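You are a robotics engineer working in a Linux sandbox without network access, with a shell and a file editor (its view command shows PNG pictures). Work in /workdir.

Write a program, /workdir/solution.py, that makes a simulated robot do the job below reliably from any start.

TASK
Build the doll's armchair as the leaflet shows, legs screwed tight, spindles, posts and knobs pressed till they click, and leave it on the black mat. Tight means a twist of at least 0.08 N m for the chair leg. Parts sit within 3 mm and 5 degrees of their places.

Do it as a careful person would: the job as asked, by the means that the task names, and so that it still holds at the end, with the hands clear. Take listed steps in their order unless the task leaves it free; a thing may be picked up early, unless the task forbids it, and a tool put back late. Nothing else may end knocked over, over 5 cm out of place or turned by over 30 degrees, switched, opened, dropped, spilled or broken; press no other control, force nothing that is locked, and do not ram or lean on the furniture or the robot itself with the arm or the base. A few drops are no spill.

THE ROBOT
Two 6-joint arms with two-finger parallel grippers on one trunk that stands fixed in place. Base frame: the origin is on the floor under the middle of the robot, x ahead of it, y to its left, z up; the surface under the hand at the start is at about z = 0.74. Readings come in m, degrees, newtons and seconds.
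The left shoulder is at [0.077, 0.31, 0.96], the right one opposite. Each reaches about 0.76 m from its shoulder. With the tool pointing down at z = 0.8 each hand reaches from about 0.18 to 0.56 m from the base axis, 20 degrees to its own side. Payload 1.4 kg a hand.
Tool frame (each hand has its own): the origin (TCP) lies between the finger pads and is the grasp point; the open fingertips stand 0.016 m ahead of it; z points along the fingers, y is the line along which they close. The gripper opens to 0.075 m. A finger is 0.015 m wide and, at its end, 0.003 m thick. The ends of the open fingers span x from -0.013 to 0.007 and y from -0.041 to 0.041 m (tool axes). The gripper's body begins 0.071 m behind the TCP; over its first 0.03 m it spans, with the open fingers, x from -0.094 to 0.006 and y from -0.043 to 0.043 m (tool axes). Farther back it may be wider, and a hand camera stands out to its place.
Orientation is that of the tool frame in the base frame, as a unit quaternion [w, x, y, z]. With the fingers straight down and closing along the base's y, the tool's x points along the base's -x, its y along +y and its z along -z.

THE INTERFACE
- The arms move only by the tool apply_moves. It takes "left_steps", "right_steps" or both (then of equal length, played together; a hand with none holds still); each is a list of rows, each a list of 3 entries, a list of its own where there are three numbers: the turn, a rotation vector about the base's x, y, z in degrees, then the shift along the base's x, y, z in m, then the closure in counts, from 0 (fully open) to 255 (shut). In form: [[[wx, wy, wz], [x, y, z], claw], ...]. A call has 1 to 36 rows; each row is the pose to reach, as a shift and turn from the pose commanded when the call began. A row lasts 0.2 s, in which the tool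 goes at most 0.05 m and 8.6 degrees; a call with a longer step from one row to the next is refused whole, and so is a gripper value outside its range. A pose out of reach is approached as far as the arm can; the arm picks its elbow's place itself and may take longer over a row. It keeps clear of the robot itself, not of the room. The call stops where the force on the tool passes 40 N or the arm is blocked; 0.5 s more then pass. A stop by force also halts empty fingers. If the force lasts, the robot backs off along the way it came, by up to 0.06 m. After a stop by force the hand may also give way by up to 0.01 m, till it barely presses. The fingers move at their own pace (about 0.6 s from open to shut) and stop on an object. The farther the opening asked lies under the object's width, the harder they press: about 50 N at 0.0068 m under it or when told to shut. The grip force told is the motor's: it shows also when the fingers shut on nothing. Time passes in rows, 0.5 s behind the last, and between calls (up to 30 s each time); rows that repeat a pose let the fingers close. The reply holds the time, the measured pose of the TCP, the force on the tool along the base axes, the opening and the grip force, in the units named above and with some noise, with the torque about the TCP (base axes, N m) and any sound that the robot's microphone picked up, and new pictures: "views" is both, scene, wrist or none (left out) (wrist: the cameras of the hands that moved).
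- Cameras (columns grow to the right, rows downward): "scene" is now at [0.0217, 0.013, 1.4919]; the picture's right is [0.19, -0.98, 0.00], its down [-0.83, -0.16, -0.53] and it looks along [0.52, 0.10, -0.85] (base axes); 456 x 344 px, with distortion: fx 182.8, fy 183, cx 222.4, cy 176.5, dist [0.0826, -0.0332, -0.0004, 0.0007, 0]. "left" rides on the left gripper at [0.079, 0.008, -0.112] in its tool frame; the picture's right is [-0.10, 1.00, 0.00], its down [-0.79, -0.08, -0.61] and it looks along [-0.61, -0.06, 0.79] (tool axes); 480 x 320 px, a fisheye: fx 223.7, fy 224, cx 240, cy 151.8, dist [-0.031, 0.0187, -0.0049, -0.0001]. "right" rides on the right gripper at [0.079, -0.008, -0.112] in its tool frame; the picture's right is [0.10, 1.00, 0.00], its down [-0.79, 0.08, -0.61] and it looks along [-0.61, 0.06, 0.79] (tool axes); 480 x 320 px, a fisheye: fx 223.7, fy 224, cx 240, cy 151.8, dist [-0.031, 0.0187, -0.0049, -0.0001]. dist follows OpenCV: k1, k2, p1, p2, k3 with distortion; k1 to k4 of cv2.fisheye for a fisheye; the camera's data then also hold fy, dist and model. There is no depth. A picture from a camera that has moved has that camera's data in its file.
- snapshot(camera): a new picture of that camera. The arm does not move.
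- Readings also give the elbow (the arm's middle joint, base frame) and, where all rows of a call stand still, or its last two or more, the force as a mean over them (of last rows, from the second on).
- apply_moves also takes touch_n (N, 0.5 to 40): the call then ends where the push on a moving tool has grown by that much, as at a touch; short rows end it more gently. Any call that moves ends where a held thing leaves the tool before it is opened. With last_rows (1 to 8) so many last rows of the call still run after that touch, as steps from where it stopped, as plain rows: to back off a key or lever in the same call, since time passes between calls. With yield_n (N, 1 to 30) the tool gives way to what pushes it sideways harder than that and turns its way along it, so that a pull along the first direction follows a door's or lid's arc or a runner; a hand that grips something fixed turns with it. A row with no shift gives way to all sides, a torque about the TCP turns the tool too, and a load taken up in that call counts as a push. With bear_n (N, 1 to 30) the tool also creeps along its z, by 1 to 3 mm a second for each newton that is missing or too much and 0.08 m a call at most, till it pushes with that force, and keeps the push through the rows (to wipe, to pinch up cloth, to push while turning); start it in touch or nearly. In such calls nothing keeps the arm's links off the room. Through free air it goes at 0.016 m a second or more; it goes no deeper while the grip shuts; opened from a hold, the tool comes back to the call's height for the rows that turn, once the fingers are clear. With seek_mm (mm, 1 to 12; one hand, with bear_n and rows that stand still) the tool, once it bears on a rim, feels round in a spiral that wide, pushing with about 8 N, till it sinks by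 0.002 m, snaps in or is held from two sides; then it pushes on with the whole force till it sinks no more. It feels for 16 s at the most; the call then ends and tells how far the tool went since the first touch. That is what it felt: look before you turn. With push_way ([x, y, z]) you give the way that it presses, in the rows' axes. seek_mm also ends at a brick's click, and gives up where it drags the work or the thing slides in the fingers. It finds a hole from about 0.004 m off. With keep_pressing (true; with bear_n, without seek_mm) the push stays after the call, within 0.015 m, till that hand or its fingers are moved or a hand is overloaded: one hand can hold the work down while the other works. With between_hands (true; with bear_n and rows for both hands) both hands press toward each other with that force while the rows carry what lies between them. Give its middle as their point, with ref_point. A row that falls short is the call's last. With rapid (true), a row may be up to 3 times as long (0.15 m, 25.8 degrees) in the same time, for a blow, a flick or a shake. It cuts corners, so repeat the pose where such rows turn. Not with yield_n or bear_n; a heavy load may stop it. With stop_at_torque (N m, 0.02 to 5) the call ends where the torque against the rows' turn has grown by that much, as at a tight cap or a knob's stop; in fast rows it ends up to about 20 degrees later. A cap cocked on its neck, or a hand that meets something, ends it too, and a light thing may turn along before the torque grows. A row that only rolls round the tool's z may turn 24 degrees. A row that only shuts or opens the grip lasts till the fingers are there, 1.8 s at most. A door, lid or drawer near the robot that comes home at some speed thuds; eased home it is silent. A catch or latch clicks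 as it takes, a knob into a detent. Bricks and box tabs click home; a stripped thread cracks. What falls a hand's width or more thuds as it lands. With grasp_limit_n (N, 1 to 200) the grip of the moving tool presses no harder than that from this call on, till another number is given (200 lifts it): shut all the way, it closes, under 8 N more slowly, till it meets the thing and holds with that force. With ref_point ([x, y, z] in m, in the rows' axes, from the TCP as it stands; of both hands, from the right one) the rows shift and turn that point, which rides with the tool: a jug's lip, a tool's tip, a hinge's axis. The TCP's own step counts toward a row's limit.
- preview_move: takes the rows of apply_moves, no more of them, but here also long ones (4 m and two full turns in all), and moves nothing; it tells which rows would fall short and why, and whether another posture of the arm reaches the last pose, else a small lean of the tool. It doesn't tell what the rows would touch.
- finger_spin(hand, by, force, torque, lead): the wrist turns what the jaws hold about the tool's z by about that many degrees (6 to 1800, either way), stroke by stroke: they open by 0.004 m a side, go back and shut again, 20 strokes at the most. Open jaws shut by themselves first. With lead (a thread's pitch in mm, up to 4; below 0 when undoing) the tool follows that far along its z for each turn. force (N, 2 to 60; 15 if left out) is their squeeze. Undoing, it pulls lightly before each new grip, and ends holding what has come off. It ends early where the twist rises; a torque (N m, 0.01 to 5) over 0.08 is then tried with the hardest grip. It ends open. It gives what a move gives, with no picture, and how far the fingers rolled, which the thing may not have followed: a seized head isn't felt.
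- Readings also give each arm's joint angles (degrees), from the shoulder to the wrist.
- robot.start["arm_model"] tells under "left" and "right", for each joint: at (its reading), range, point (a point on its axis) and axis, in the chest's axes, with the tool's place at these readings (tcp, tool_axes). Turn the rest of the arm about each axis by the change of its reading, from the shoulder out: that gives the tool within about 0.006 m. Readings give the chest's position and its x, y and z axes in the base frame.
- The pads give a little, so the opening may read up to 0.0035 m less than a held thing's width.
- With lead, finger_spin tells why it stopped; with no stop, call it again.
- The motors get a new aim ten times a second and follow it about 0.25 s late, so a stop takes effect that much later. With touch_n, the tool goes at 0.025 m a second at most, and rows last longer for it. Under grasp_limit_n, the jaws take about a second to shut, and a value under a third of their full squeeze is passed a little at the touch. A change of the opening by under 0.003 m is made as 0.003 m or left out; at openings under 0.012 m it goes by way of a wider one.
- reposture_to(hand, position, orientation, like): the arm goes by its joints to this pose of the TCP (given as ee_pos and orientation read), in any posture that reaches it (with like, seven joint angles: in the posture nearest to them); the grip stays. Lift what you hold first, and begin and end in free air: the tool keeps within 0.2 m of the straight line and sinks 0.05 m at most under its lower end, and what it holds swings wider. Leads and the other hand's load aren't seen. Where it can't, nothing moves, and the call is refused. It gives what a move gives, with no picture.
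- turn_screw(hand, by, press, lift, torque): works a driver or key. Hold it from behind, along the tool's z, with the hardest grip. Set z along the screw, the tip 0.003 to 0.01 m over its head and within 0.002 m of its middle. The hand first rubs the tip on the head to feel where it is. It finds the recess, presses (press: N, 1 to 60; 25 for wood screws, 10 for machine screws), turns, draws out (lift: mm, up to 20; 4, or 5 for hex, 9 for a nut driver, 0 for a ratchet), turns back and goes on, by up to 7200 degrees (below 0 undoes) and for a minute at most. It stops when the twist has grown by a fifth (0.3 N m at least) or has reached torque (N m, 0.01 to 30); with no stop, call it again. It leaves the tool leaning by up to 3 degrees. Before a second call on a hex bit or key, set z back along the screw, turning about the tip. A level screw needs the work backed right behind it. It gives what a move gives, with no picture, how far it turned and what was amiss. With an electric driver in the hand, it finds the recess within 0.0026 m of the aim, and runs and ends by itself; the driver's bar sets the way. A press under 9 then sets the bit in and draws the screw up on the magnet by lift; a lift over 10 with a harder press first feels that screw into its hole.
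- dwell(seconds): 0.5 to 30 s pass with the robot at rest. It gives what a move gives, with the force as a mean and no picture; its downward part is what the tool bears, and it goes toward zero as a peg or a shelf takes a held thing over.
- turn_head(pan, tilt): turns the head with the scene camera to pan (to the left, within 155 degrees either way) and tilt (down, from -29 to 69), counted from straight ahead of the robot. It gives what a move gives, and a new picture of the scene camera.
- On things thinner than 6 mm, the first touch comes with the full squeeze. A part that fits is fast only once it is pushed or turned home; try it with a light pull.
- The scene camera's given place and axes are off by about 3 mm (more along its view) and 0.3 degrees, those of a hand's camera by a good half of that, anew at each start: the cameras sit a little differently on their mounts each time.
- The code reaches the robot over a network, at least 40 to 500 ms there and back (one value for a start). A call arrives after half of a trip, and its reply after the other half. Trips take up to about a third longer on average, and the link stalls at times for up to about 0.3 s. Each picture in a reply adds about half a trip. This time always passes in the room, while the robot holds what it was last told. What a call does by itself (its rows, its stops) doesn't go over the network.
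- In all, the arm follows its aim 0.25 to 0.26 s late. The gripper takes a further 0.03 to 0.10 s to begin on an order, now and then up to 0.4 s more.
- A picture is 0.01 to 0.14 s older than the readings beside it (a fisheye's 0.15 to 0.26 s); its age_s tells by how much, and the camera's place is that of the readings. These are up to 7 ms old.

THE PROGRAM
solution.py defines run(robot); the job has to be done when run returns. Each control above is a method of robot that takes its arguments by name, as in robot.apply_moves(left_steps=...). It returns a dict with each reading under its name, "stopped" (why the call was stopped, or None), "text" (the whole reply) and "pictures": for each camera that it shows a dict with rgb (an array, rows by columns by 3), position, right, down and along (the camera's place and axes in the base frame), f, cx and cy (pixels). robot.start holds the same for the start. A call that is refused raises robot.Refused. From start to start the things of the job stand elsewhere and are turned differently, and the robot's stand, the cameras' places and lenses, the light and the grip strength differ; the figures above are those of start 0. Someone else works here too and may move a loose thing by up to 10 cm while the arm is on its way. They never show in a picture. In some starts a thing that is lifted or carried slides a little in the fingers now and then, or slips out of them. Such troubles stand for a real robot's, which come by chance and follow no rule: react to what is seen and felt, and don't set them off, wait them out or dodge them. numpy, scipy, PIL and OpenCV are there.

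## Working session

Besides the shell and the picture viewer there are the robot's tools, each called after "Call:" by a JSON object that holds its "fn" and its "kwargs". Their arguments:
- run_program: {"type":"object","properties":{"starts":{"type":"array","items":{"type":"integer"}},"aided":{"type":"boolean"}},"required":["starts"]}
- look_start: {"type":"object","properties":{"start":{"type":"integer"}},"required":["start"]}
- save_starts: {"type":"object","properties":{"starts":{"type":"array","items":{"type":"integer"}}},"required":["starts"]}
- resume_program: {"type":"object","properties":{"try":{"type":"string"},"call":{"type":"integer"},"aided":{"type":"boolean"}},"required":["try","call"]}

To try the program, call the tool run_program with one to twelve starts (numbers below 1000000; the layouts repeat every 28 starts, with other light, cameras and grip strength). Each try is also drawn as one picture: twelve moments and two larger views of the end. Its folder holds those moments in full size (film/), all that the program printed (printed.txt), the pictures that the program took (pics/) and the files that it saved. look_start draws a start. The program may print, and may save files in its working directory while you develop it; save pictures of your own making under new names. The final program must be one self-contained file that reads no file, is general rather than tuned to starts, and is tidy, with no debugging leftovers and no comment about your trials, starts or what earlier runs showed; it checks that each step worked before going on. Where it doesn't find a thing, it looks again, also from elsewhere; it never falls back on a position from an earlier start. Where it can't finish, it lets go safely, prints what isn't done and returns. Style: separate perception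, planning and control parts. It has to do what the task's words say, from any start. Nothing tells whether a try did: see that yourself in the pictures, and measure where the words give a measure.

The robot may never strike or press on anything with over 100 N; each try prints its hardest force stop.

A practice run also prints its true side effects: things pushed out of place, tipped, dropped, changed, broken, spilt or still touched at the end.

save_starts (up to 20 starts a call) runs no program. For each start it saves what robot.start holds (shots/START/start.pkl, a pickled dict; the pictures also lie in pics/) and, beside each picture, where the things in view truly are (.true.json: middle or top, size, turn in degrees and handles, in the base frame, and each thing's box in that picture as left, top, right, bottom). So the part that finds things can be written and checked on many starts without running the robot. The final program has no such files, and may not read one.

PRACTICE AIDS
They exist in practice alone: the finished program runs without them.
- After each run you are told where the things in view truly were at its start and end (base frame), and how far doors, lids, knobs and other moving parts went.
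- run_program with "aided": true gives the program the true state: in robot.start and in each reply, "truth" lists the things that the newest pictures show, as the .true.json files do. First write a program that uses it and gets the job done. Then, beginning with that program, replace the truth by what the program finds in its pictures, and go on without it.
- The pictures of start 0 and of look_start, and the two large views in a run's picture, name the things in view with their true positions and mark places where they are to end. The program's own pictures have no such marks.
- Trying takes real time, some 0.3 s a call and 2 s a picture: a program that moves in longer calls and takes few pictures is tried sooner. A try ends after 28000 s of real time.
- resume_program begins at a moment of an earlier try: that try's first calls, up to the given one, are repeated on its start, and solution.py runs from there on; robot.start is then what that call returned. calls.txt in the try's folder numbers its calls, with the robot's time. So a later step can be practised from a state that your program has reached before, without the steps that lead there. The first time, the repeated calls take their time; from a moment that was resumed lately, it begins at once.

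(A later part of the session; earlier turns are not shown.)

```bash
cd /workdir && cat src/b2_kinematics.py src/c_vision.py
```

```text
# ======================================================================================
# The arms' kinematics. Joints: base yaw, shoulder, elbow, wrist pitch, wrist yaw, roll.
# ======================================================================================

UPPER_ARM = 0.264
FOREARM = (0.245, 0.060)
WRIST_LINK = 0.074
WRIST_IN_TOOL = vec(-0.044, 0, -0.1663)
TOOL_AT_REST = np.array([[0.0, 0, 1], [0, 1, 0], [-1, 0, 0]])
JOINT_AXES = (2, 1, 1, 1, 2, 0)
JOINT_LIMITS = vec([(-100, 100), (-88, 118), (2, 175), (-88, 88), (-88, 88), (-118, 118)])


def tool_pose(position, bearing=0.0, lean=0.0, roll=0.0):
    """A tool pose that leans from straight down towards a bearing, and is then rolled about its own z."""
    return pose(position) @ turn(z=bearing) @ turn(y=180 - lean) @ turn(z=roll)


def turns(axis, angles):
    """A stack of turns about one axis."""
    out = np.tile(np.eye(4), np.shape(angles) + (1, 1))
    i, j = (axis + 1) % 3, (axis + 2) % 3
    out[..., i, i] = out[..., j, j] = np.cos(np.radians(angles))
    out[..., j, i] = np.sin(np.radians(angles))
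    out[..., i, j] = -out[..., j, i]
    return out


def leeway(q):
    """How many degrees the joints keep from their limits, and the arm from being stretched out."""
    free = np.minimum(q - JOINT_LIMITS[:, 0], JOINT_LIMITS[:, 1] - q).min(-1)
    return np.nan_to_num(np.minimum(free, (q[..., 2] - 24) / 2), nan=-90)


class Linkage:
    """One arm. Its methods take single poses or joint vectors as well as stacks of them."""

    def __init__(self, side):
        self.sign = 1 if side == "left" else -1
        self.foot = vec(0.06, 0.3 * self.sign, 0.96)
        self.offsets = [pose(self.foot), shift(0.02), shift(z=UPPER_ARM) @ turn(y=-90),
                        shift(FOREARM[0], 0, FOREARM[1]), shift(WRIST_LINK), np.eye(4)]
        self.flange = pose(rotation=TOOL_AT_REST) @ pose(-WRIST_IN_TOOL)

    def links(self, q):
        """The frames at the six joints, and at the tool."""
        steps = [offset @ turns(axis, q[..., i]) for i, (offset, axis) in enumerate(zip(self.offsets, JOINT_AXES))]
        return list(itertools.accumulate(steps + [self.flange], np.matmul))

    def tool(self, q):
        return self.links(q)[-1]

    def jacobian(self, q):
        """The tool's turn and shift, in base axes, for a radian of each joint."""
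        links = self.links(q)
        axes = np.array([link[:3, k] for link, k in zip(links, JOINT_AXES)])
        levers = origin(links[-1]) - np.array([origin(link) for link in links[:6]])
        return np.vstack([axes.T, np.cross(axes, levers).T])

    def joints(self, T):
        """The joint angles for a tool pose; not a number if the arm is too short. Limits are not checked."""
        wrist = T[..., :3, :3] @ WRIST_IN_TOOL + origin(T) - self.foot
        base = np.arctan2(wrist[..., 1], wrist[..., 0])
        hand = turns(2, -np.degrees(base))[..., :3, :3] @ T[..., :3, :3] @ TOOL_AT_REST.T
        pitch = np.pi / 2 + wrap(np.arctan2(-hand[..., 2, 0], hand[..., 0, 0]) - np.pi / 2, 2 * np.pi)
        out = np.hypot(wrist[..., 0], wrist[..., 1]) - 0.02 - WRIST_LINK * np.cos(pitch)
        up = wrist[..., 2] + WRIST_LINK * np.sin(pitch)
        forearm = math.hypot(*FOREARM)
        cosine = (out ** 2 + up ** 2 - UPPER_ARM ** 2 - forearm ** 2) / (2 * UPPER_ARM * forearm)
        bend = np.arccos(np.where(np.abs(cosine) < 1, cosine, np.nan))
        shoulder = np.arctan2(out, up) - np.arctan2(forearm * np.sin(bend), UPPER_ARM + forearm * np.cos(bend))
        elbow = bend + math.atan2(FOREARM[1], FOREARM[0])
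        yaw, roll = np.arcsin(np.clip(hand[..., 1, 0], -1, 1)), np.arctan2(-hand[..., 1, 2], hand[..., 1, 1])
        return np.degrees(np.stack([base, shoulder, elbow, pitch - shoulder - elbow + np.pi / 2, yaw, roll], -1))


# ======================================================================================
# Perception: cameras, and fitting the outlines of known things to pictures.
# ======================================================================================

PIXEL_ORIGIN = -0.5
EDGE_NOISE = 1.0


class View(Frame):
    """A picture and the pose of the camera that took it."""

    def __init__(self, picture, local=None, doubt=None, parent=None):
        super().__init__(self.reported(picture) if local is None else local, doubt, parent)
        self.focal = vec(picture["f"], picture.get("fy", picture["f"]))
        self.middle = vec(picture["cx"], picture["cy"])
        self.dist = vec(picture["dist"])
        self.fisheye = picture["model"] == "fisheye"
        self.rgb = np.asarray(picture["rgb"], np.float32)
        self.size = vec(self.rgb.shape[1], self.rgb.shape[0])
        self.smooth = cv2.GaussianBlur(self.rgb, (0, 0), 0.6)

    @staticmethod
    def reported(picture):
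        u, _, vt = np.linalg.svd(np.stack([picture[k] for k in ("right", "down", "along")], 1))
        return pose(picture["position"], u @ vt)

    def _bend(self, r):
        k = self.dist
        r = np.minimum(r, 1.7)
        if self.fisheye:
            return 1 + r ** 2 * (k[0] + r ** 2 * (k[1] + r ** 2 * (k[2] + r ** 2 * k[3])))
        return 1 + r ** 2 * (k[0] + r ** 2 * (k[1] + r ** 2 * k[4]))

    def _skew(self, m):
        if self.fisheye:
            return 0.0
        x, y, (p1, p2) = m[..., 0], m[..., 1], self.dist[2:4]
        return np.stack([2 * p1 * x * y + p2 * (3 * x * x + y * y), p1 * (x * x + 3 * y * y) + 2 * p2 * x * y], -1)

    def project(self, points):
        local = carry(inverse(self.T), points)
        off = np.hypot(local[..., 0], local[..., 1]) + 1e-12
        r = np.arctan2(off, local[..., 2])
        if not self.fisheye:
            r = np.tan(np.minimum(r, 1.3))
        m = local[..., :2] * (r / off)[..., None]
        return (m * self._bend(r)[..., None] + self._skew(m)) * self.focal + self.middle + PIXEL_ORIGIN

    def rays(self, pixels):
        bent = (np.asarray(pixels, float) - self.middle - PIXEL_ORIGIN) / self.focal
        m = bent
        for _ in range(6):
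            m = (bent - self._skew(m)) / self._bend(np.linalg.norm(m, axis=-1))[..., None]
        r = np.linalg.norm(m, axis=-1, keepdims=True) + 1e-12
        angle = r if self.fisheye else np.arctan(r)
        return np.concatenate([m / r * np.sin(angle), np.cos(angle)], -1) @ self.T[:3, :3].T

    def on_level(self, pixels, z):
        rays = self.rays(pixels)
        return self.position + rays * ((z - self.position[2]) / rays[..., 2:])

    def shows(self, pixels, margin=3):
        inside = ((pixels > margin) & (pixels < self.size - 1 - margin)).all(-1)
        if self.fisheye:
            inside &= np.linalg.norm(pixels - self.size / 2, axis=-1) < 0.49 * self.size[0] - margin
        return inside

    def colours(self, pixels):
        pixels = np.asarray(pixels, np.float32)
        grid = pixels.reshape(len(pixels), -1, 2)
        found = cv2.remap(self.smooth, grid, None, cv2.INTER_CUBIC, borderMode=cv2.BORDER_REPLICATE)
        return found.reshape(pixels.shape[:-1] + (3,))


def tint(rgb):
    """Log colour ratios and log brightness. Their differences do not depend on exposure or colour cast."""
    log = np.log(np.maximum(rgb, 0) + 6.0)
    return np.stack([log[..., 0] - log[..., 1], log[..., 1] - log[..., 2], log.mean(-1) / 4], -1)


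def cast(eye, rays, things):
    """For each ray, the range and the tint of the first thing that it meets."""
    ranges, tints = np.full(len(rays), np.inf), np.full((len(rays), 3), np.nan)
    for thing in things:
        back = inverse(thing.T)
        local_eye, local_rays = carry(back, eye), rays @ back[:3, :3].T
        for shape in thing.shapes:
            to_centre = shape.centre - local_eye
            near = np.flatnonzero(to_centre @ to_centre - np.maximum(local_rays @ to_centre, 0) ** 2 < shape.radius ** 2)
            if len(near):
                met = shape.range_along(local_eye, local_rays[near])
                first = met < ranges[near]
                ranges[near[first]] = met[first]
                tints[near[first]] = TINTS.get(shape.material, np.nan)
    return ranges, tints


class Outline:
    """Points on the outlines that some things should show in a view, and the edges found across them."""

    STEP = 0.5

    def __init__(self, view, things, scene, pitch=4.0):
        self.view, self.things = view, things
        points, tangents, owners, creased = [np.zeros((0, 3))], [np.zeros((0, 3))], [np.zeros(0, int)], [np.zeros(0, bool)]
        for index, thing in enumerate(things):
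            T = thing.T
            eye = carry(inverse(T), view.position)
            for shape in thing.shapes:
                for p, t in shape.outline(eye, pitch / view.focal[0]):
                    points.append(carry(T, p))
                    tangents.append(t @ T[:3, :3].T)
                    owners.append(np.full(len(p), index))
                    creased.append(np.full(len(p), isinstance(shape, Board)))
        on = view.shows(view.project(np.concatenate(points)))
        points, tangents, owners, creased = (np.concatenate(values)[on] for values in (points, tangents, owners, creased))
        pixels = view.project(points)
        along = unit(view.project(points + 1e-4 * tangents) - pixels)
        normals = along[:, ::-1] * (1, -1)
        depth = np.linalg.norm(points - view.position, axis=1)
        sides = [cast(view.position, view.rays(pixels + side * normals), scene) for side in (-2.0, 2.0)]
        slack = 0.004 + 0.03 * depth
        near, far = np.minimum(sides[0][0], sides[1][0]), np.maximum(sides[0][0], sides[1][0])
        contrast = (sides[1][1] - sides[0][1])[:, :2]
        seam = ~creased & (far < depth + slack) & (contrast == 0).all(1)
        on = (near > depth - 3 * slack) & (far > depth - slack) & ~seam
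        self.points, self.owners, self.pixels = points[on], owners[on], pixels[on]
        self.along, self.normals = along[on], normals[on]
        self.contrast = contrast[on]

    def jacobian(self, frames):
        """How far each point moves across its edge, in pixels, for a twist of each frame."""
        moved = [self.view.project(self.points + 1e-5 * axis) - self.pixels for axis in np.eye(3)]
        gradient = np.stack([(m * self.normals).sum(1) for m in moved], 1) / 1e-5
        blocks = []
        for frame in frames:
            T = frame.T
            moves = vec([frame in thing.lineage() for thing in self.things])[self.owners] - (frame in self.view.lineage())
            block = np.c_[np.cross(self.points - origin(T), gradient) @ T[:3, :3], gradient @ T[:3, :3]]
            blocks.append(block * moves[:, None])
        return blocks

    def edges(self, reach):
        """For offsets across each point: how well an edge there suits it, and that edge's exact offset."""
        offsets = np.arange(-reach - 2, reach + 2 + self.STEP, self.STEP)
        if not len(self.pixels):
            return np.zeros((0, len(offsets) - 8)), np.zeros((0, len(offsets) - 8))
        line = self.pixels[:, None] + offsets[:, None] * self.normals[:, None]
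        strips = [self.view.colours(line + k * self.along[:, None]) for k in (-1.2, 0, 1.2)]
        profile = np.mean(strips, 0)
        brightness = (profile[:, 8:] + profile[:, :-8]).mean(-1) / 2
        slope = np.linalg.norm(profile[:, 2:] - profile[:, :-2], axis=-1)
        before, here, after = slope[:, 2:-4], slope[:, 3:-3], slope[:, 4:-2]
        peak = (here > before) & (here >= after)
        exact = offsets[4:-4] + self.STEP * np.where(peak, (after - before) / (2 * (2 * here - before - after) + 1e-6), 0)
        askew = np.linalg.norm(strips[2] - strips[0], axis=-1)[:, 4:-4] / 2.4
        strength = np.maximum(here - 0.7 * askew - 1.5, 0) / (2.5 + 0.04 * brightness)
        hue = tint(profile)[..., :2]
        misfit = np.linalg.norm(hue[:, 8:] - hue[:, :-8] - self.contrast[:, None], axis=-1)
        allowed = 0.1 + 0.4 * np.linalg.norm(self.contrast, axis=-1, keepdims=True)
        suits = np.nan_to_num(0.1 + 0.9 * np.exp(-0.5 * (misfit / allowed) ** 2), nan=0.6)
        return peak * self.view.shows(line[:, 4:-4], 1) * suits * strength ** 2 / (1 + strength ** 2), exact

    def support(self, thing=None):
        """The share of a thing's outline that the picture bears out, and the number of points judged."""
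        on = np.ones(len(self.points), bool) if thing is None else self.owners == self.things.index(thing)
        if not on.any():
            return 0.0, 0
        merit, exact = self.edges(2)
        return float(np.minimum(2 * merit * (np.abs(exact) < 1.0), 1).max(1)[on].mean()), int(on.sum())


def share_found(outlines, things):
    """The share of these things' outlines that some pictures bear out."""
    shares, counts = vec([outline.support(thing) for outline in outlines for thing in things]).T
    return shares @ counts / (counts.sum() + 2)


def best_offsets(J, mean, merit, exact, reach, trials):
    """The unknowns x, with prior N(mean, I), for which the offsets J x meet the most edges."""
    rows = np.arange(len(J))
    starts = [np.zeros(len(mean))]
    width = 1.5
    if trials:
        width = max(1.5, reach / 7)
        field = gaussian_filter1d(maximum_filter1d(merit, int(2 * width) | 1, axis=1), 2 * width, axis=1)
        guesses = mean + np.random.default_rng(0).standard_normal((trials, len(mean))) * 1.2
        some = rows[::1 + len(rows) // 500]
        cells = np.clip((guesses @ J[some].T + reach) / Outline.STEP + 0.5, 0, field.shape[1] - 1).astype(int)
        starts += list(guesses[np.argsort(-field[some, cells].sum(1))[:7]])
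    order = np.argsort(-merit, axis=1)[:, :6]
    merit, exact = merit[rows[:, None], order], exact[rows[:, None], order]
    results = []
    for x in starts:
        for sigma in np.geomspace(width * 1.3, 0.55, 9 if trials else 5):
            weight = merit * np.exp(-0.5 * ((exact - (J @ x)[:, None]) / sigma) ** 2)
            score = np.log1p(weight.sum(1) / 0.15).sum()
            weight /= weight.sum(1, keepdims=True) + 0.15
            noise = max(EDGE_NOISE, sigma) ** 2
            information = J.T @ (J * weight.sum(1)[:, None]) / noise
            x = np.linalg.solve(information + np.eye(len(x)), J.T @ (weight * exact).sum(1) / noise + mean)
        results.append((0.3 * score - 0.5 * length(x - mean) ** 2, x, information))
    return max(results, key=lambda result: result[0])[1:]


def fit(frames, sightings, rounds=3):
    """Adjust uncertain frames so that outlines meet edges. A sighting is (view, things to match, things that hide)."""
    priors = [frame.local for frame in frames]
    roots = [frame.doubt for frame in frames]
    state = np.zeros(6 * len(frames))
    for attempt in range(rounds):
        outlines = [Outline(*sighting) for sighting in sightings]
        J = np.vstack([np.hstack([block @ root for block, root in zip(outline.jacobian(frames), roots)])
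                       for outline in outlines])
        if not len(J):
            return outlines
        wide = float(np.clip(3 * np.percentile(np.linalg.norm(J, axis=1), 80), 4, 30))
        reach = int(wide if attempt == 0 else 4 if attempt == rounds - 1 else max(4, wide / 3))
        merit, exact = map(np.vstack, zip(*[outline.edges(reach) for outline in outlines]))
        step, information = best_offsets(J, -state, merit, exact, reach, 1500 if attempt == 0 and reach > 4 else 0)
        state += step
        for i, frame in enumerate(frames):
            frame.local = priors[i] @ pose_of(roots[i] @ state[6 * i:6 * i + 6])
    covariance = np.linalg.inv(information + np.eye(len(state)))
    for i, frame in enumerate(frames):
        frame.doubt = roots[i] @ np.linalg.cholesky(covariance[6 * i:6 * i + 6, 6 * i:6 * i + 6])
    return [Outline(*sighting) for sighting in sightings]


class Evidence:
    """Where a view shows a material that the known scene does not explain: +1 there, -1 where not, 0 where it cannot tell."""

    def __init__(self, view, scene, material, highest):
        self.view, self.stride = view, 2 if view.fisheye else 1
        pixels = np.stack(np.meshgrid(*[np.arange(0, size, self.stride) for size in view.size]), -1)
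        ranges, expected = np.full(pixels.shape[:2], np.inf), np.full(pixels.shape[:2] + (3,), np.nan)
        rays, on = view.rays(pixels), view.shows(pixels)
        on &= rays[..., 2] < -0.1
        ranges[on], expected[on] = cast(view.position, rays[on], scene)
        seen = tint(view.smooth[::self.stride, ::self.stride])
        known = np.isfinite(expected[..., 0])
        surplus = seen - expected
        surplus -= np.median(surplus[known], 0) if known.any() else 0
        towards = TINTS[material] - expected
        apart = np.linalg.norm(towards, axis=-1)
        share = (surplus * towards).sum(-1) / (apart ** 2 + 1e-6)
        astray = np.linalg.norm(surplus - np.clip(share, 0, 1.3)[..., None] * towards, axis=-1)
        heights = view.position[2] + np.where(known, ranges, 0) * rays[..., 2]
        unsure = cv2.dilate((~known | ~(apart > 0.15) | (heights > highest)).astype(np.uint8), np.ones((3, 3), np.uint8))
        self.map = np.nan_to_num(np.clip(5 * (share - 0.45), -1, 1) * np.clip(2 - astray / 0.11, 0, 1)) * (1 - unsure)
        self.pixels = pixels[self.map > 0.3]

    def at(self, points):
        cells = np.round(self.view.project(points) / self.stride).astype(int)
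        inside = ((cells >= 0) & (cells < self.map.shape[::-1])).all(-1)
        cells = np.clip(cells, 0, np.array(self.map.shape[::-1]) - 1)
        return self.map[cells[..., 1], cells[..., 0]] * inside

    def likeness(self, shape, poses):
        """For each pose of a shape, about 1 if the material fills it and not the bench around it."""
        body = carry(poses, shape.probes[::1 + len(shape.probes) // 60, :3] * 0.92 + 0.08 * shape.centre)
        around = carry(poses, halo(shape))
        aside = np.abs(around[..., 2] - carry(poses, shape.centre[None])[..., 2]) < 0.008
        inner, outer = self.at(body), self.at(around) * aside
        filled = inner.sum(1) / (np.abs(inner).sum(1) + 0.2 * inner.shape[1])
        return 1.2 * filled - np.maximum(outer, 0).sum(1) / (aside.sum(1) + 1)


def halo(shape, distance=0.009):
    """Points all round a shape, at some distance from it."""
    balls = shape.probes[::1 + len(shape.probes) // 40]
    ways = unit(vec([way for way in itertools.product((-1, 0, 1), repeat=3) if np.count_nonzero(way) in (1, 2)]))
    points = (balls[:, None, :3] + (balls[:, None, 3:] + distance) * ways).reshape(-1, 3)
    points = points[shape.clearance(points) > 0.8 * distance]
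    return points[::1 + len(points) // 150]


def find_mat(view):
    """Roughly where the mat's middle is: a square that is not green, amid green, between the racks."""
    step = 0.004
    xs, ys = np.arange(0.05, 0.85, step), np.arange(-0.7, 0.7, step)
    ground = np.stack([*np.meshgrid(xs, ys, indexing="ij"), np.full((len(xs), len(ys)), TABLE)], -1)
    seen = tint(view.colours(view.project(ground)))
    green = seen[..., 0] < np.percentile(seen[30:140, 75:275, 0], 25) + 0.11
    x, y = np.meshgrid(np.arange(-45, 46) * step, np.arange(-100, 101) * step, indexing="ij")
    off = np.maximum(np.abs(x), np.abs(y))
    pattern = 1.0 * (off < MAT_SIDE / 2 + 0.03) - 2.0 * (off < MAT_SIDE / 2)
    for middle, size, *_ in RACKS:
        pattern -= (np.abs(x - middle[0] / 1000) < size[0] / 2000) & (np.abs(y - middle[1] / 1000) < size[1] / 2000)
    score = cv2.filter2D(2.0 * green - 1, -1, pattern, borderType=cv2.BORDER_CONSTANT)
    score[(xs < 0.25) | (xs > 0.6)] = score[:, np.abs(ys) > 0.3] = -np.inf
    return ground[np.unravel_index(score.argmax(), score.shape)]
```

```bash
cd /workdir && cat src/d_world.py
```

```text
# ======================================================================================
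# Perception: what the program believes about its hands, the workplace and the parts.
# ======================================================================================

BACKLASH = vec(0.13, 0.06, 0.06, 0.1, 0.1, 0.08)
FOUND = 0.45


def widen(doubt, more):
    return np.linalg.cholesky(doubt @ doubt.T + more @ more.T + 1e-14 * np.eye(6))


class Misreading:
    """A Kalman filter for how far a hand truly is from where its motors read it, as a twist in the tool's axes."""

    LOCAL = spread(tilt=0.25, yaw=0.25, xy=0.0012, z=0.0012)
    RANGE = 25.0

    def __init__(self, linkage):
        self.linkage, self.last = linkage, vec(0, 30, 90, 30, 0, 0)
        self.mean = np.zeros(self.features(self.last).shape[1])
        self.covariance = np.eye(len(self.mean))

    def features(self, q):
        T, J, angle = self.linkage.tool(q), self.linkage.jacobian(q), np.radians(q)
        to_tool = np.kron(np.eye(2), T[:3, :3].T)
        per_degree = np.radians(to_tool @ J)
        of_base = np.block([[np.eye(3), np.zeros((3, 3))], [np.cross(np.eye(3), origin(T) - self.linkage.foot).T, np.eye(3)]])
        waves = [0.6 + 0 * q, 0.6 * np.sin(angle), 0.6 * np.cos(angle), 0.25 * np.sin(2 * angle), 0.25 * np.cos(2 * angle), 1.2 * J[5]]
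        return np.hstack([self.LOCAL, spread(2.5, 2.5, 0.002, 0.002), to_tool @ of_base @ spread(0.3, 0.4, 0.003, 0.002)]
                         + [per_degree * wave for wave in waves])

    def _moved_to(self, q):
        kept = np.ones(len(self.mean))
        kept[:6] = 0.97 * math.exp(-length(q - self.last) / self.RANGE)
        return kept * self.mean, np.outer(kept, kept) * self.covariance + np.diag(1 - kept ** 2)

    def expected(self, q):
        """The twist at these joint angles, and the root of its covariance."""
        H, (mean, covariance) = self.features(q), self._moved_to(q)
        return H @ mean, np.linalg.cholesky(H @ covariance @ H.T)

    def learn(self, q, twist, doubt):
        """Take over what a picture made of the expected twist."""
        H, (mean, covariance) = self.features(q), self._moved_to(q)
        before = H @ covariance @ H.T
        gain = covariance @ H.T @ np.linalg.inv(before)
        self.mean = mean + gain @ (twist - H @ mean)
        self.covariance = covariance - gain @ (before - doubt @ doubt.T) @ gain.T
        self.last = q


class Hand(Frame):
    """An arm and its gripper. The frame is the true pose of the tool."""

    def __init__(self, side, reply):
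        super().__init__(np.eye(4))
        self.side, self.linkage = side, Linkage(side)
        self.misreading = Misreading(self.linkage)
        self.held = self.q = None
        self.read(reply)
        mount = inverse(self.reading) @ View.reported(reply["pictures"][side])
        self.camera = Frame(mount, spread(0.2, 0.2, 0.0018, 0.0018), self)

    def read(self, reply):
        quaternion = np.roll(reply[self.side + "_orientation"], -1)
        motors = self.linkage.joints(pose(reply[self.side + "_ee_pos"], Rotation.from_quat(quaternion).as_matrix()))
        self.q = motors if self.q is None else np.clip(self.q, motors - BACKLASH, motors + BACKLASH)
        self.reading = self.linkage.tool(self.q)
        self.width = reply[self.side + "_gripper_width"]
        self.force = vec(reply.get(self.side + "_mean force", reply[self.side + "_wrist_force"]))
        self.torque = vec(reply[self.side + "_ft_torque"])
        twist, self.doubt = self.misreading.expected(self.q)
        self.local = self.reading @ pose_of(twist)
        self.things = self.body(self, self.q, self.width)

    def body(self, tool, q, width):
        """The fingers, the housing, the camera's case and the links, for a tool frame and its joint angles."""
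        frames = self.linkage.links(q)
        things = [Thing("finger", shapes, shift(y=sign * width / 2), parent=tool) for sign, shapes in FINGERS.items()]
        things += [Thing("housing", HOUSING, np.eye(4), parent=tool), Thing("camera", CAMERA, np.eye(4), parent=tool)]
        return things + [Thing("link", shapes, frames[joint] @ place) for joint, place, shapes in LINKS]

    def body_at(self, T, width):
        return self.body(Frame(T), self.rough_joints(T), width)

    def learn(self):
        self.misreading.learn(self.q, twist_of(inverse(self.reading) @ self.local), self.doubt)

    def error_at(self, q):
        return pose_of(self.misreading.expected(q)[0])

    def rough_joints(self, T):
        """About what the joints read when the tool is truly at this pose, or at each of a stack."""
        return self.linkage.joints(T @ inverse(self.error_at(vec(0, 30, 90, 30, 0, 0))))

    def joints_for(self, T):
        q = self.rough_joints(T)
        for _ in range(2):
            if np.isnan(q).any():
                break
            q = self.linkage.joints(T @ inverse(self.error_at(q)))
        return q


class Part(Thing):
    """A part of the kit. Its state is unseen, racked, loose, held or mounted."""

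    def __init__(self, name, local=None, parent=None, state="unseen"):
        super().__init__(name, SHAPES[name], np.eye(4) if local is None else local, np.zeros((6, 6)), parent)
        self.state = state
        self.turned, self.tight = 0.0, False

    @property
    def middle(self):
        return carry(self.T, self.shapes[0].centre)

    @property
    def lengthwise(self):
        return np.eye(3)[np.ptp(self.shapes[0].probes[:, :3], axis=0).argmax()]

    def doubt_on_bench(self, **sizes):
        return seen_from(pose(-self.middle) @ self.T, spread(**sizes))

    def drift(self):
        """How the part may have moved unseen since the last picture."""
        if self.state == "held":
            turned = 4.0 if self.name == "knob" else 1.0 if self.name == "seat" else 0.35
            return seen_from(self.local, np.diag(np.r_[np.radians([turned, max(turned, 1.0), turned]), 0.0008, 0.0002, 0.0008]))
        if self.state == "loose":
            return self.doubt_on_bench(tilt=0.1, yaw=1.0, xy=0.0015, z=0.0002)
        return spread(tilt=0.4, xy=0.0004, z=0.0002)


class World:
    def __init__(self, reply):
        self.hands = [Hand(side, reply) for side in ("left", "right")]
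        self.station = Frame(shift(z=TABLE))
        self.head = None
        self.mat, self.bench, self.border = (Thing(name, shapes, np.eye(4), parent=self.station) for name, shapes in
                                             (("mat", MAT), ("bench", BENCH), ("border", BENCH_BORDER)))
        self.leaflet = Thing("leaflet", LEAFLET, shift(0.17), parent=self.station)
        self.pedestal = Thing("pedestal", PEDESTAL, np.eye(4))
        self.racks, self.parts = [], [Part(name) for name in ("seat", "arm", "arm", "crest", "knob", "knob")]
        self.chair = self.parts[0]
        for middle, (depth, width, height), foot, pitch, rods in RACKS:
            rack = Thing("rack", [Board(oblong(depth, width), 0, height, "rack")], shift(*millimetres(middle)), parent=self.station)
            self.racks.append(rack)
            self.parts += [Part(name, pose(millimetres(0, pitch * (i - (len(rods) - 1) / 2), foot)), rack, "racked")
                           for i, name in enumerate(rods)]

    def other(self, hand):
        return self.hands[hand is self.hands[0]]

    def assembly(self, part):
        """A part and all that is mounted on it."""
        return [other for other in self.parts if part in other.lineage()]

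    def surroundings(self):
        fixtures = [self.mat, self.bench, self.border, self.leaflet, self.pedestal] + self.racks
        return fixtures + [part for part in self.parts if part.state != "unseen"]

    def scene(self, view):
        """All that may show in a view."""
        return self.surroundings() + view.bodies

    def view(self, name, picture):
        """A view. That of a hand's camera holds only until a hand is moved; that of the scene camera keeps."""
        if name == "scene":
            view = View(picture, np.eye(4), parent=self.head)
            view.bodies = [thing for hand in self.hands for thing in hand.body(Frame(hand.T), hand.q, hand.width)]
        else:
            view = View(picture, np.eye(4), parent=self.hands[name == "right"].camera)
            view.bodies = [thing for hand in self.hands for thing in hand.things if (thing.name, hand.side) != ("camera", name)]
        return view

    def match(self, views, hands, subjects):
        """Fit hands and parts to views. The workplace and the racked rods are the landmarks."""
        matched = [self.mat, self.bench] + self.racks + [part for part in self.parts if part.state == "racked"]
        matched += [part for part in self.parts if part not in matched and any(s in part.lineage() for s in subjects)]
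        return fit(hands + subjects, [(view, matched, self.scene(view)) for view in views])

    def track(self, pictures, subjects=()):
        """Bring the hands and these parts up to date with new pictures. Gives the parts that are not about where they were."""
        views, subjects = [self.view(name, picture) for name, picture in pictures.items()], list(subjects)
        hands = [hand for hand in self.hands if any(hand in frame.lineage() for frame in views + subjects)]
        priors = [(frame, frame.local, frame.doubt) for frame in hands + subjects]
        missing = []
        for boldness in (1, 6, 0):
            for frame, local, doubt in priors:
                frame.local = local
                frame.doubt = doubt if frame in hands else widen(doubt, frame.drift() * (boldness if frame in missing else 1))
            sought = [part for part in subjects if boldness or part not in missing]
            outlines = self.match(views, hands, sought)
            if boldness:
                missing = [part for part in sought if share_found(outlines, self.assembly(part)) < FOUND]
            if not missing:
                break
        for hand in hands:
            hand.learn()
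        return missing

    def calibrate(self, hand, picture):
        """Find how a camera sits on its hand, from the fingers in its picture."""
        view = self.view(hand.side, picture)
        tips = [Thing("finger", finger.shapes[:2], finger.local, parent=hand) for finger in hand.things[:2]]
        return fit([hand.camera], [(view, tips, self.scene(view))])

    def survey(self, picture):
        """Find the workplace and the leaflet in a picture of the scene camera. Tells whether that worked."""
        self.head = Frame(View.reported(picture), spread(0.3, 0.3, 0.003, 0.005))
        view = self.view("scene", picture)
        self.station.local, self.station.doubt = pose(find_mat(view)), spread(yaw=2, xy=0.008)
        landmarks = [self.mat, self.bench] + self.racks + [part for part in self.parts if part.state == "racked"]
        found = fit([self.head, self.station], [(view, landmarks, self.scene(view))], 4)[0].support()[0] > 0.5
        tried = []
        for y, yaw in itertools.product((-0.08, 0, 0.08), (-9, 9)):
            self.leaflet.local, self.leaflet.doubt = shift(0.215, y) @ turn(z=yaw), spread(yaw=5, xy=0.03)
            outline = fit([self.leaflet], [(view, [self.leaflet], self.scene(view))], 4)[0]
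            tried.append((np.prod(outline.support()), self.leaflet.local))
        self.leaflet.local = max(tried, key=lambda trial: trial[0])[1]
        return found

    def evidence(self, view, part):
        scene = [thing for thing in self.scene(view) if thing not in self.assembly(part)]
        return Evidence(view, scene, part.shapes[0].material, TABLE + 0.01)

    def on_bench(self, points, margin=0.0):
        local = carry(inverse(self.station.T), points)[..., :2]
        return ((local > BENCH_SPAN[0] + margin) & (local < BENCH_SPAN[1] - margin)).all(-1)

    def floor_at(self, point):
        return MAT_TOP if np.abs(carry(inverse(self.station.T), point)[:2]).max() < MAT_SIDE / 2 else TABLE

    def guesses(self, part, evidence, near=None, within=1.0):
        """The likeliest ways for a part to lie where a view shows its material."""
        shape, found = part.shapes[0], []
        for rank, rest in enumerate(self.rests(part)):
            spots = evidence.view.on_level(evidence.pixels, TABLE + carry(rest, shape.centre)[2])
            spots = spots[self.on_bench(spots) & (near is None or np.linalg.norm((spots - near)[:, :2], axis=1) < within)]
            pitch = max(0.003, shape.radius / 18)
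            spots = spots[np.unique(np.round(spots / pitch), axis=0, return_index=True)[1]]
            yaws = turns(2, np.arange(0, 180, 7.5 if shape.radius > 0.02 else 45))
            for some in np.array_split(spots, 1 + len(spots) // 100) if len(spots) else []:
                poses = (np.array([shift(x, y, self.floor_at((x, y, 0))) for x, y, _ in some])[:, None] @ yaws @ rest).reshape(-1, 4, 4)
                scores = evidence.likeness(shape, poses) - 0.02 * rank
                found += [(scores[i], poses[i]) for i in np.argsort(-scores)[:2]]
        return sorted(found, key=lambda guess: -guess[0])

    def candidates(self, part, view, near=None, within=1.0):
        """Poses at distinct places where a view seems to show a part, the likeliest first."""
        found, middle = [], part.shapes[0].centre
        for score, T in self.guesses(part, self.evidence(view, part), near, within):
            if score > 0.3 and all(length(carry(T, middle) - carry(other, middle)) > 0.018 for other in found):
                found.append(T)
        return found

    def identify(self, part, view, guesses):
        """Try the ways in which a part may lie about some guessed poses, and keep the one that suits the view best.

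        Gives the share of its outline that is found then.
        """
        shape, tried = part.shapes[0], []
        sizes = np.ptp(shape.probes[:, :3], axis=0)
        step, doubt = (180, 4) if sizes.max() > 2 * np.median(sizes) else (90, 4) if shape.radius > 0.02 else (30, 10)
        part.state = "loose"
        for guess, (rank, rest) in itertools.product(guesses, enumerate(self.rests(part))):
            middle, along = carry(guess, shape.centre), heading(rest[:3, :3] @ part.lengthwise)
            for yaw in heading(guess[:3, :3] @ part.lengthwise) + np.arange(0, 360, 360 if upright_turning(part, rest) else step):
                stand = Frame(shift(*middle[:2], self.floor_at(middle)) @ turn(z=yaw), spread(yaw=doubt, xy=0.005))
                stand.doubt[3, 3] *= 2.5 if step == 180 else 1
                part.parent, part.local = stand, turn(z=-along) @ rest
                share, count = fit([stand], [(view, self.assembly(part), self.scene(view))], 4)[0].support()
                tried.append(((share - 0.5 - 0.03 * (rank > 0)) * count, share * count / (count + 2), part.T))
        self.tried = tried
        _, share, part.local = max(tried, key=lambda trial: trial[0])
        part.parent = None
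        part.doubt = part.drift()
        return share

    def rests(self, part):
        """The ways in which a part can lie; the chair has more of them once it has its legs."""
        mounted = self.assembly(part)
        if len(mounted) < 5:
            return RESTS[part.name]
        balls = np.vstack([carry_probes(inverse(part.T) @ other.T, other.probes) for other in mounted])
        attitudes = [np.eye(4)] + [turn(x=180), *[turn(x=SIDE_ANGLE) @ turn(z=yaw) for yaw in range(0, 360, 90)]] * (len(mounted) == 5)
        return [resting(balls, part.shapes[0].centre, T) for T in attitudes]


def upright_turning(part, T):
    return isinstance(part.shapes[0], Turning) and abs(T[2, 2]) > 0.9
```

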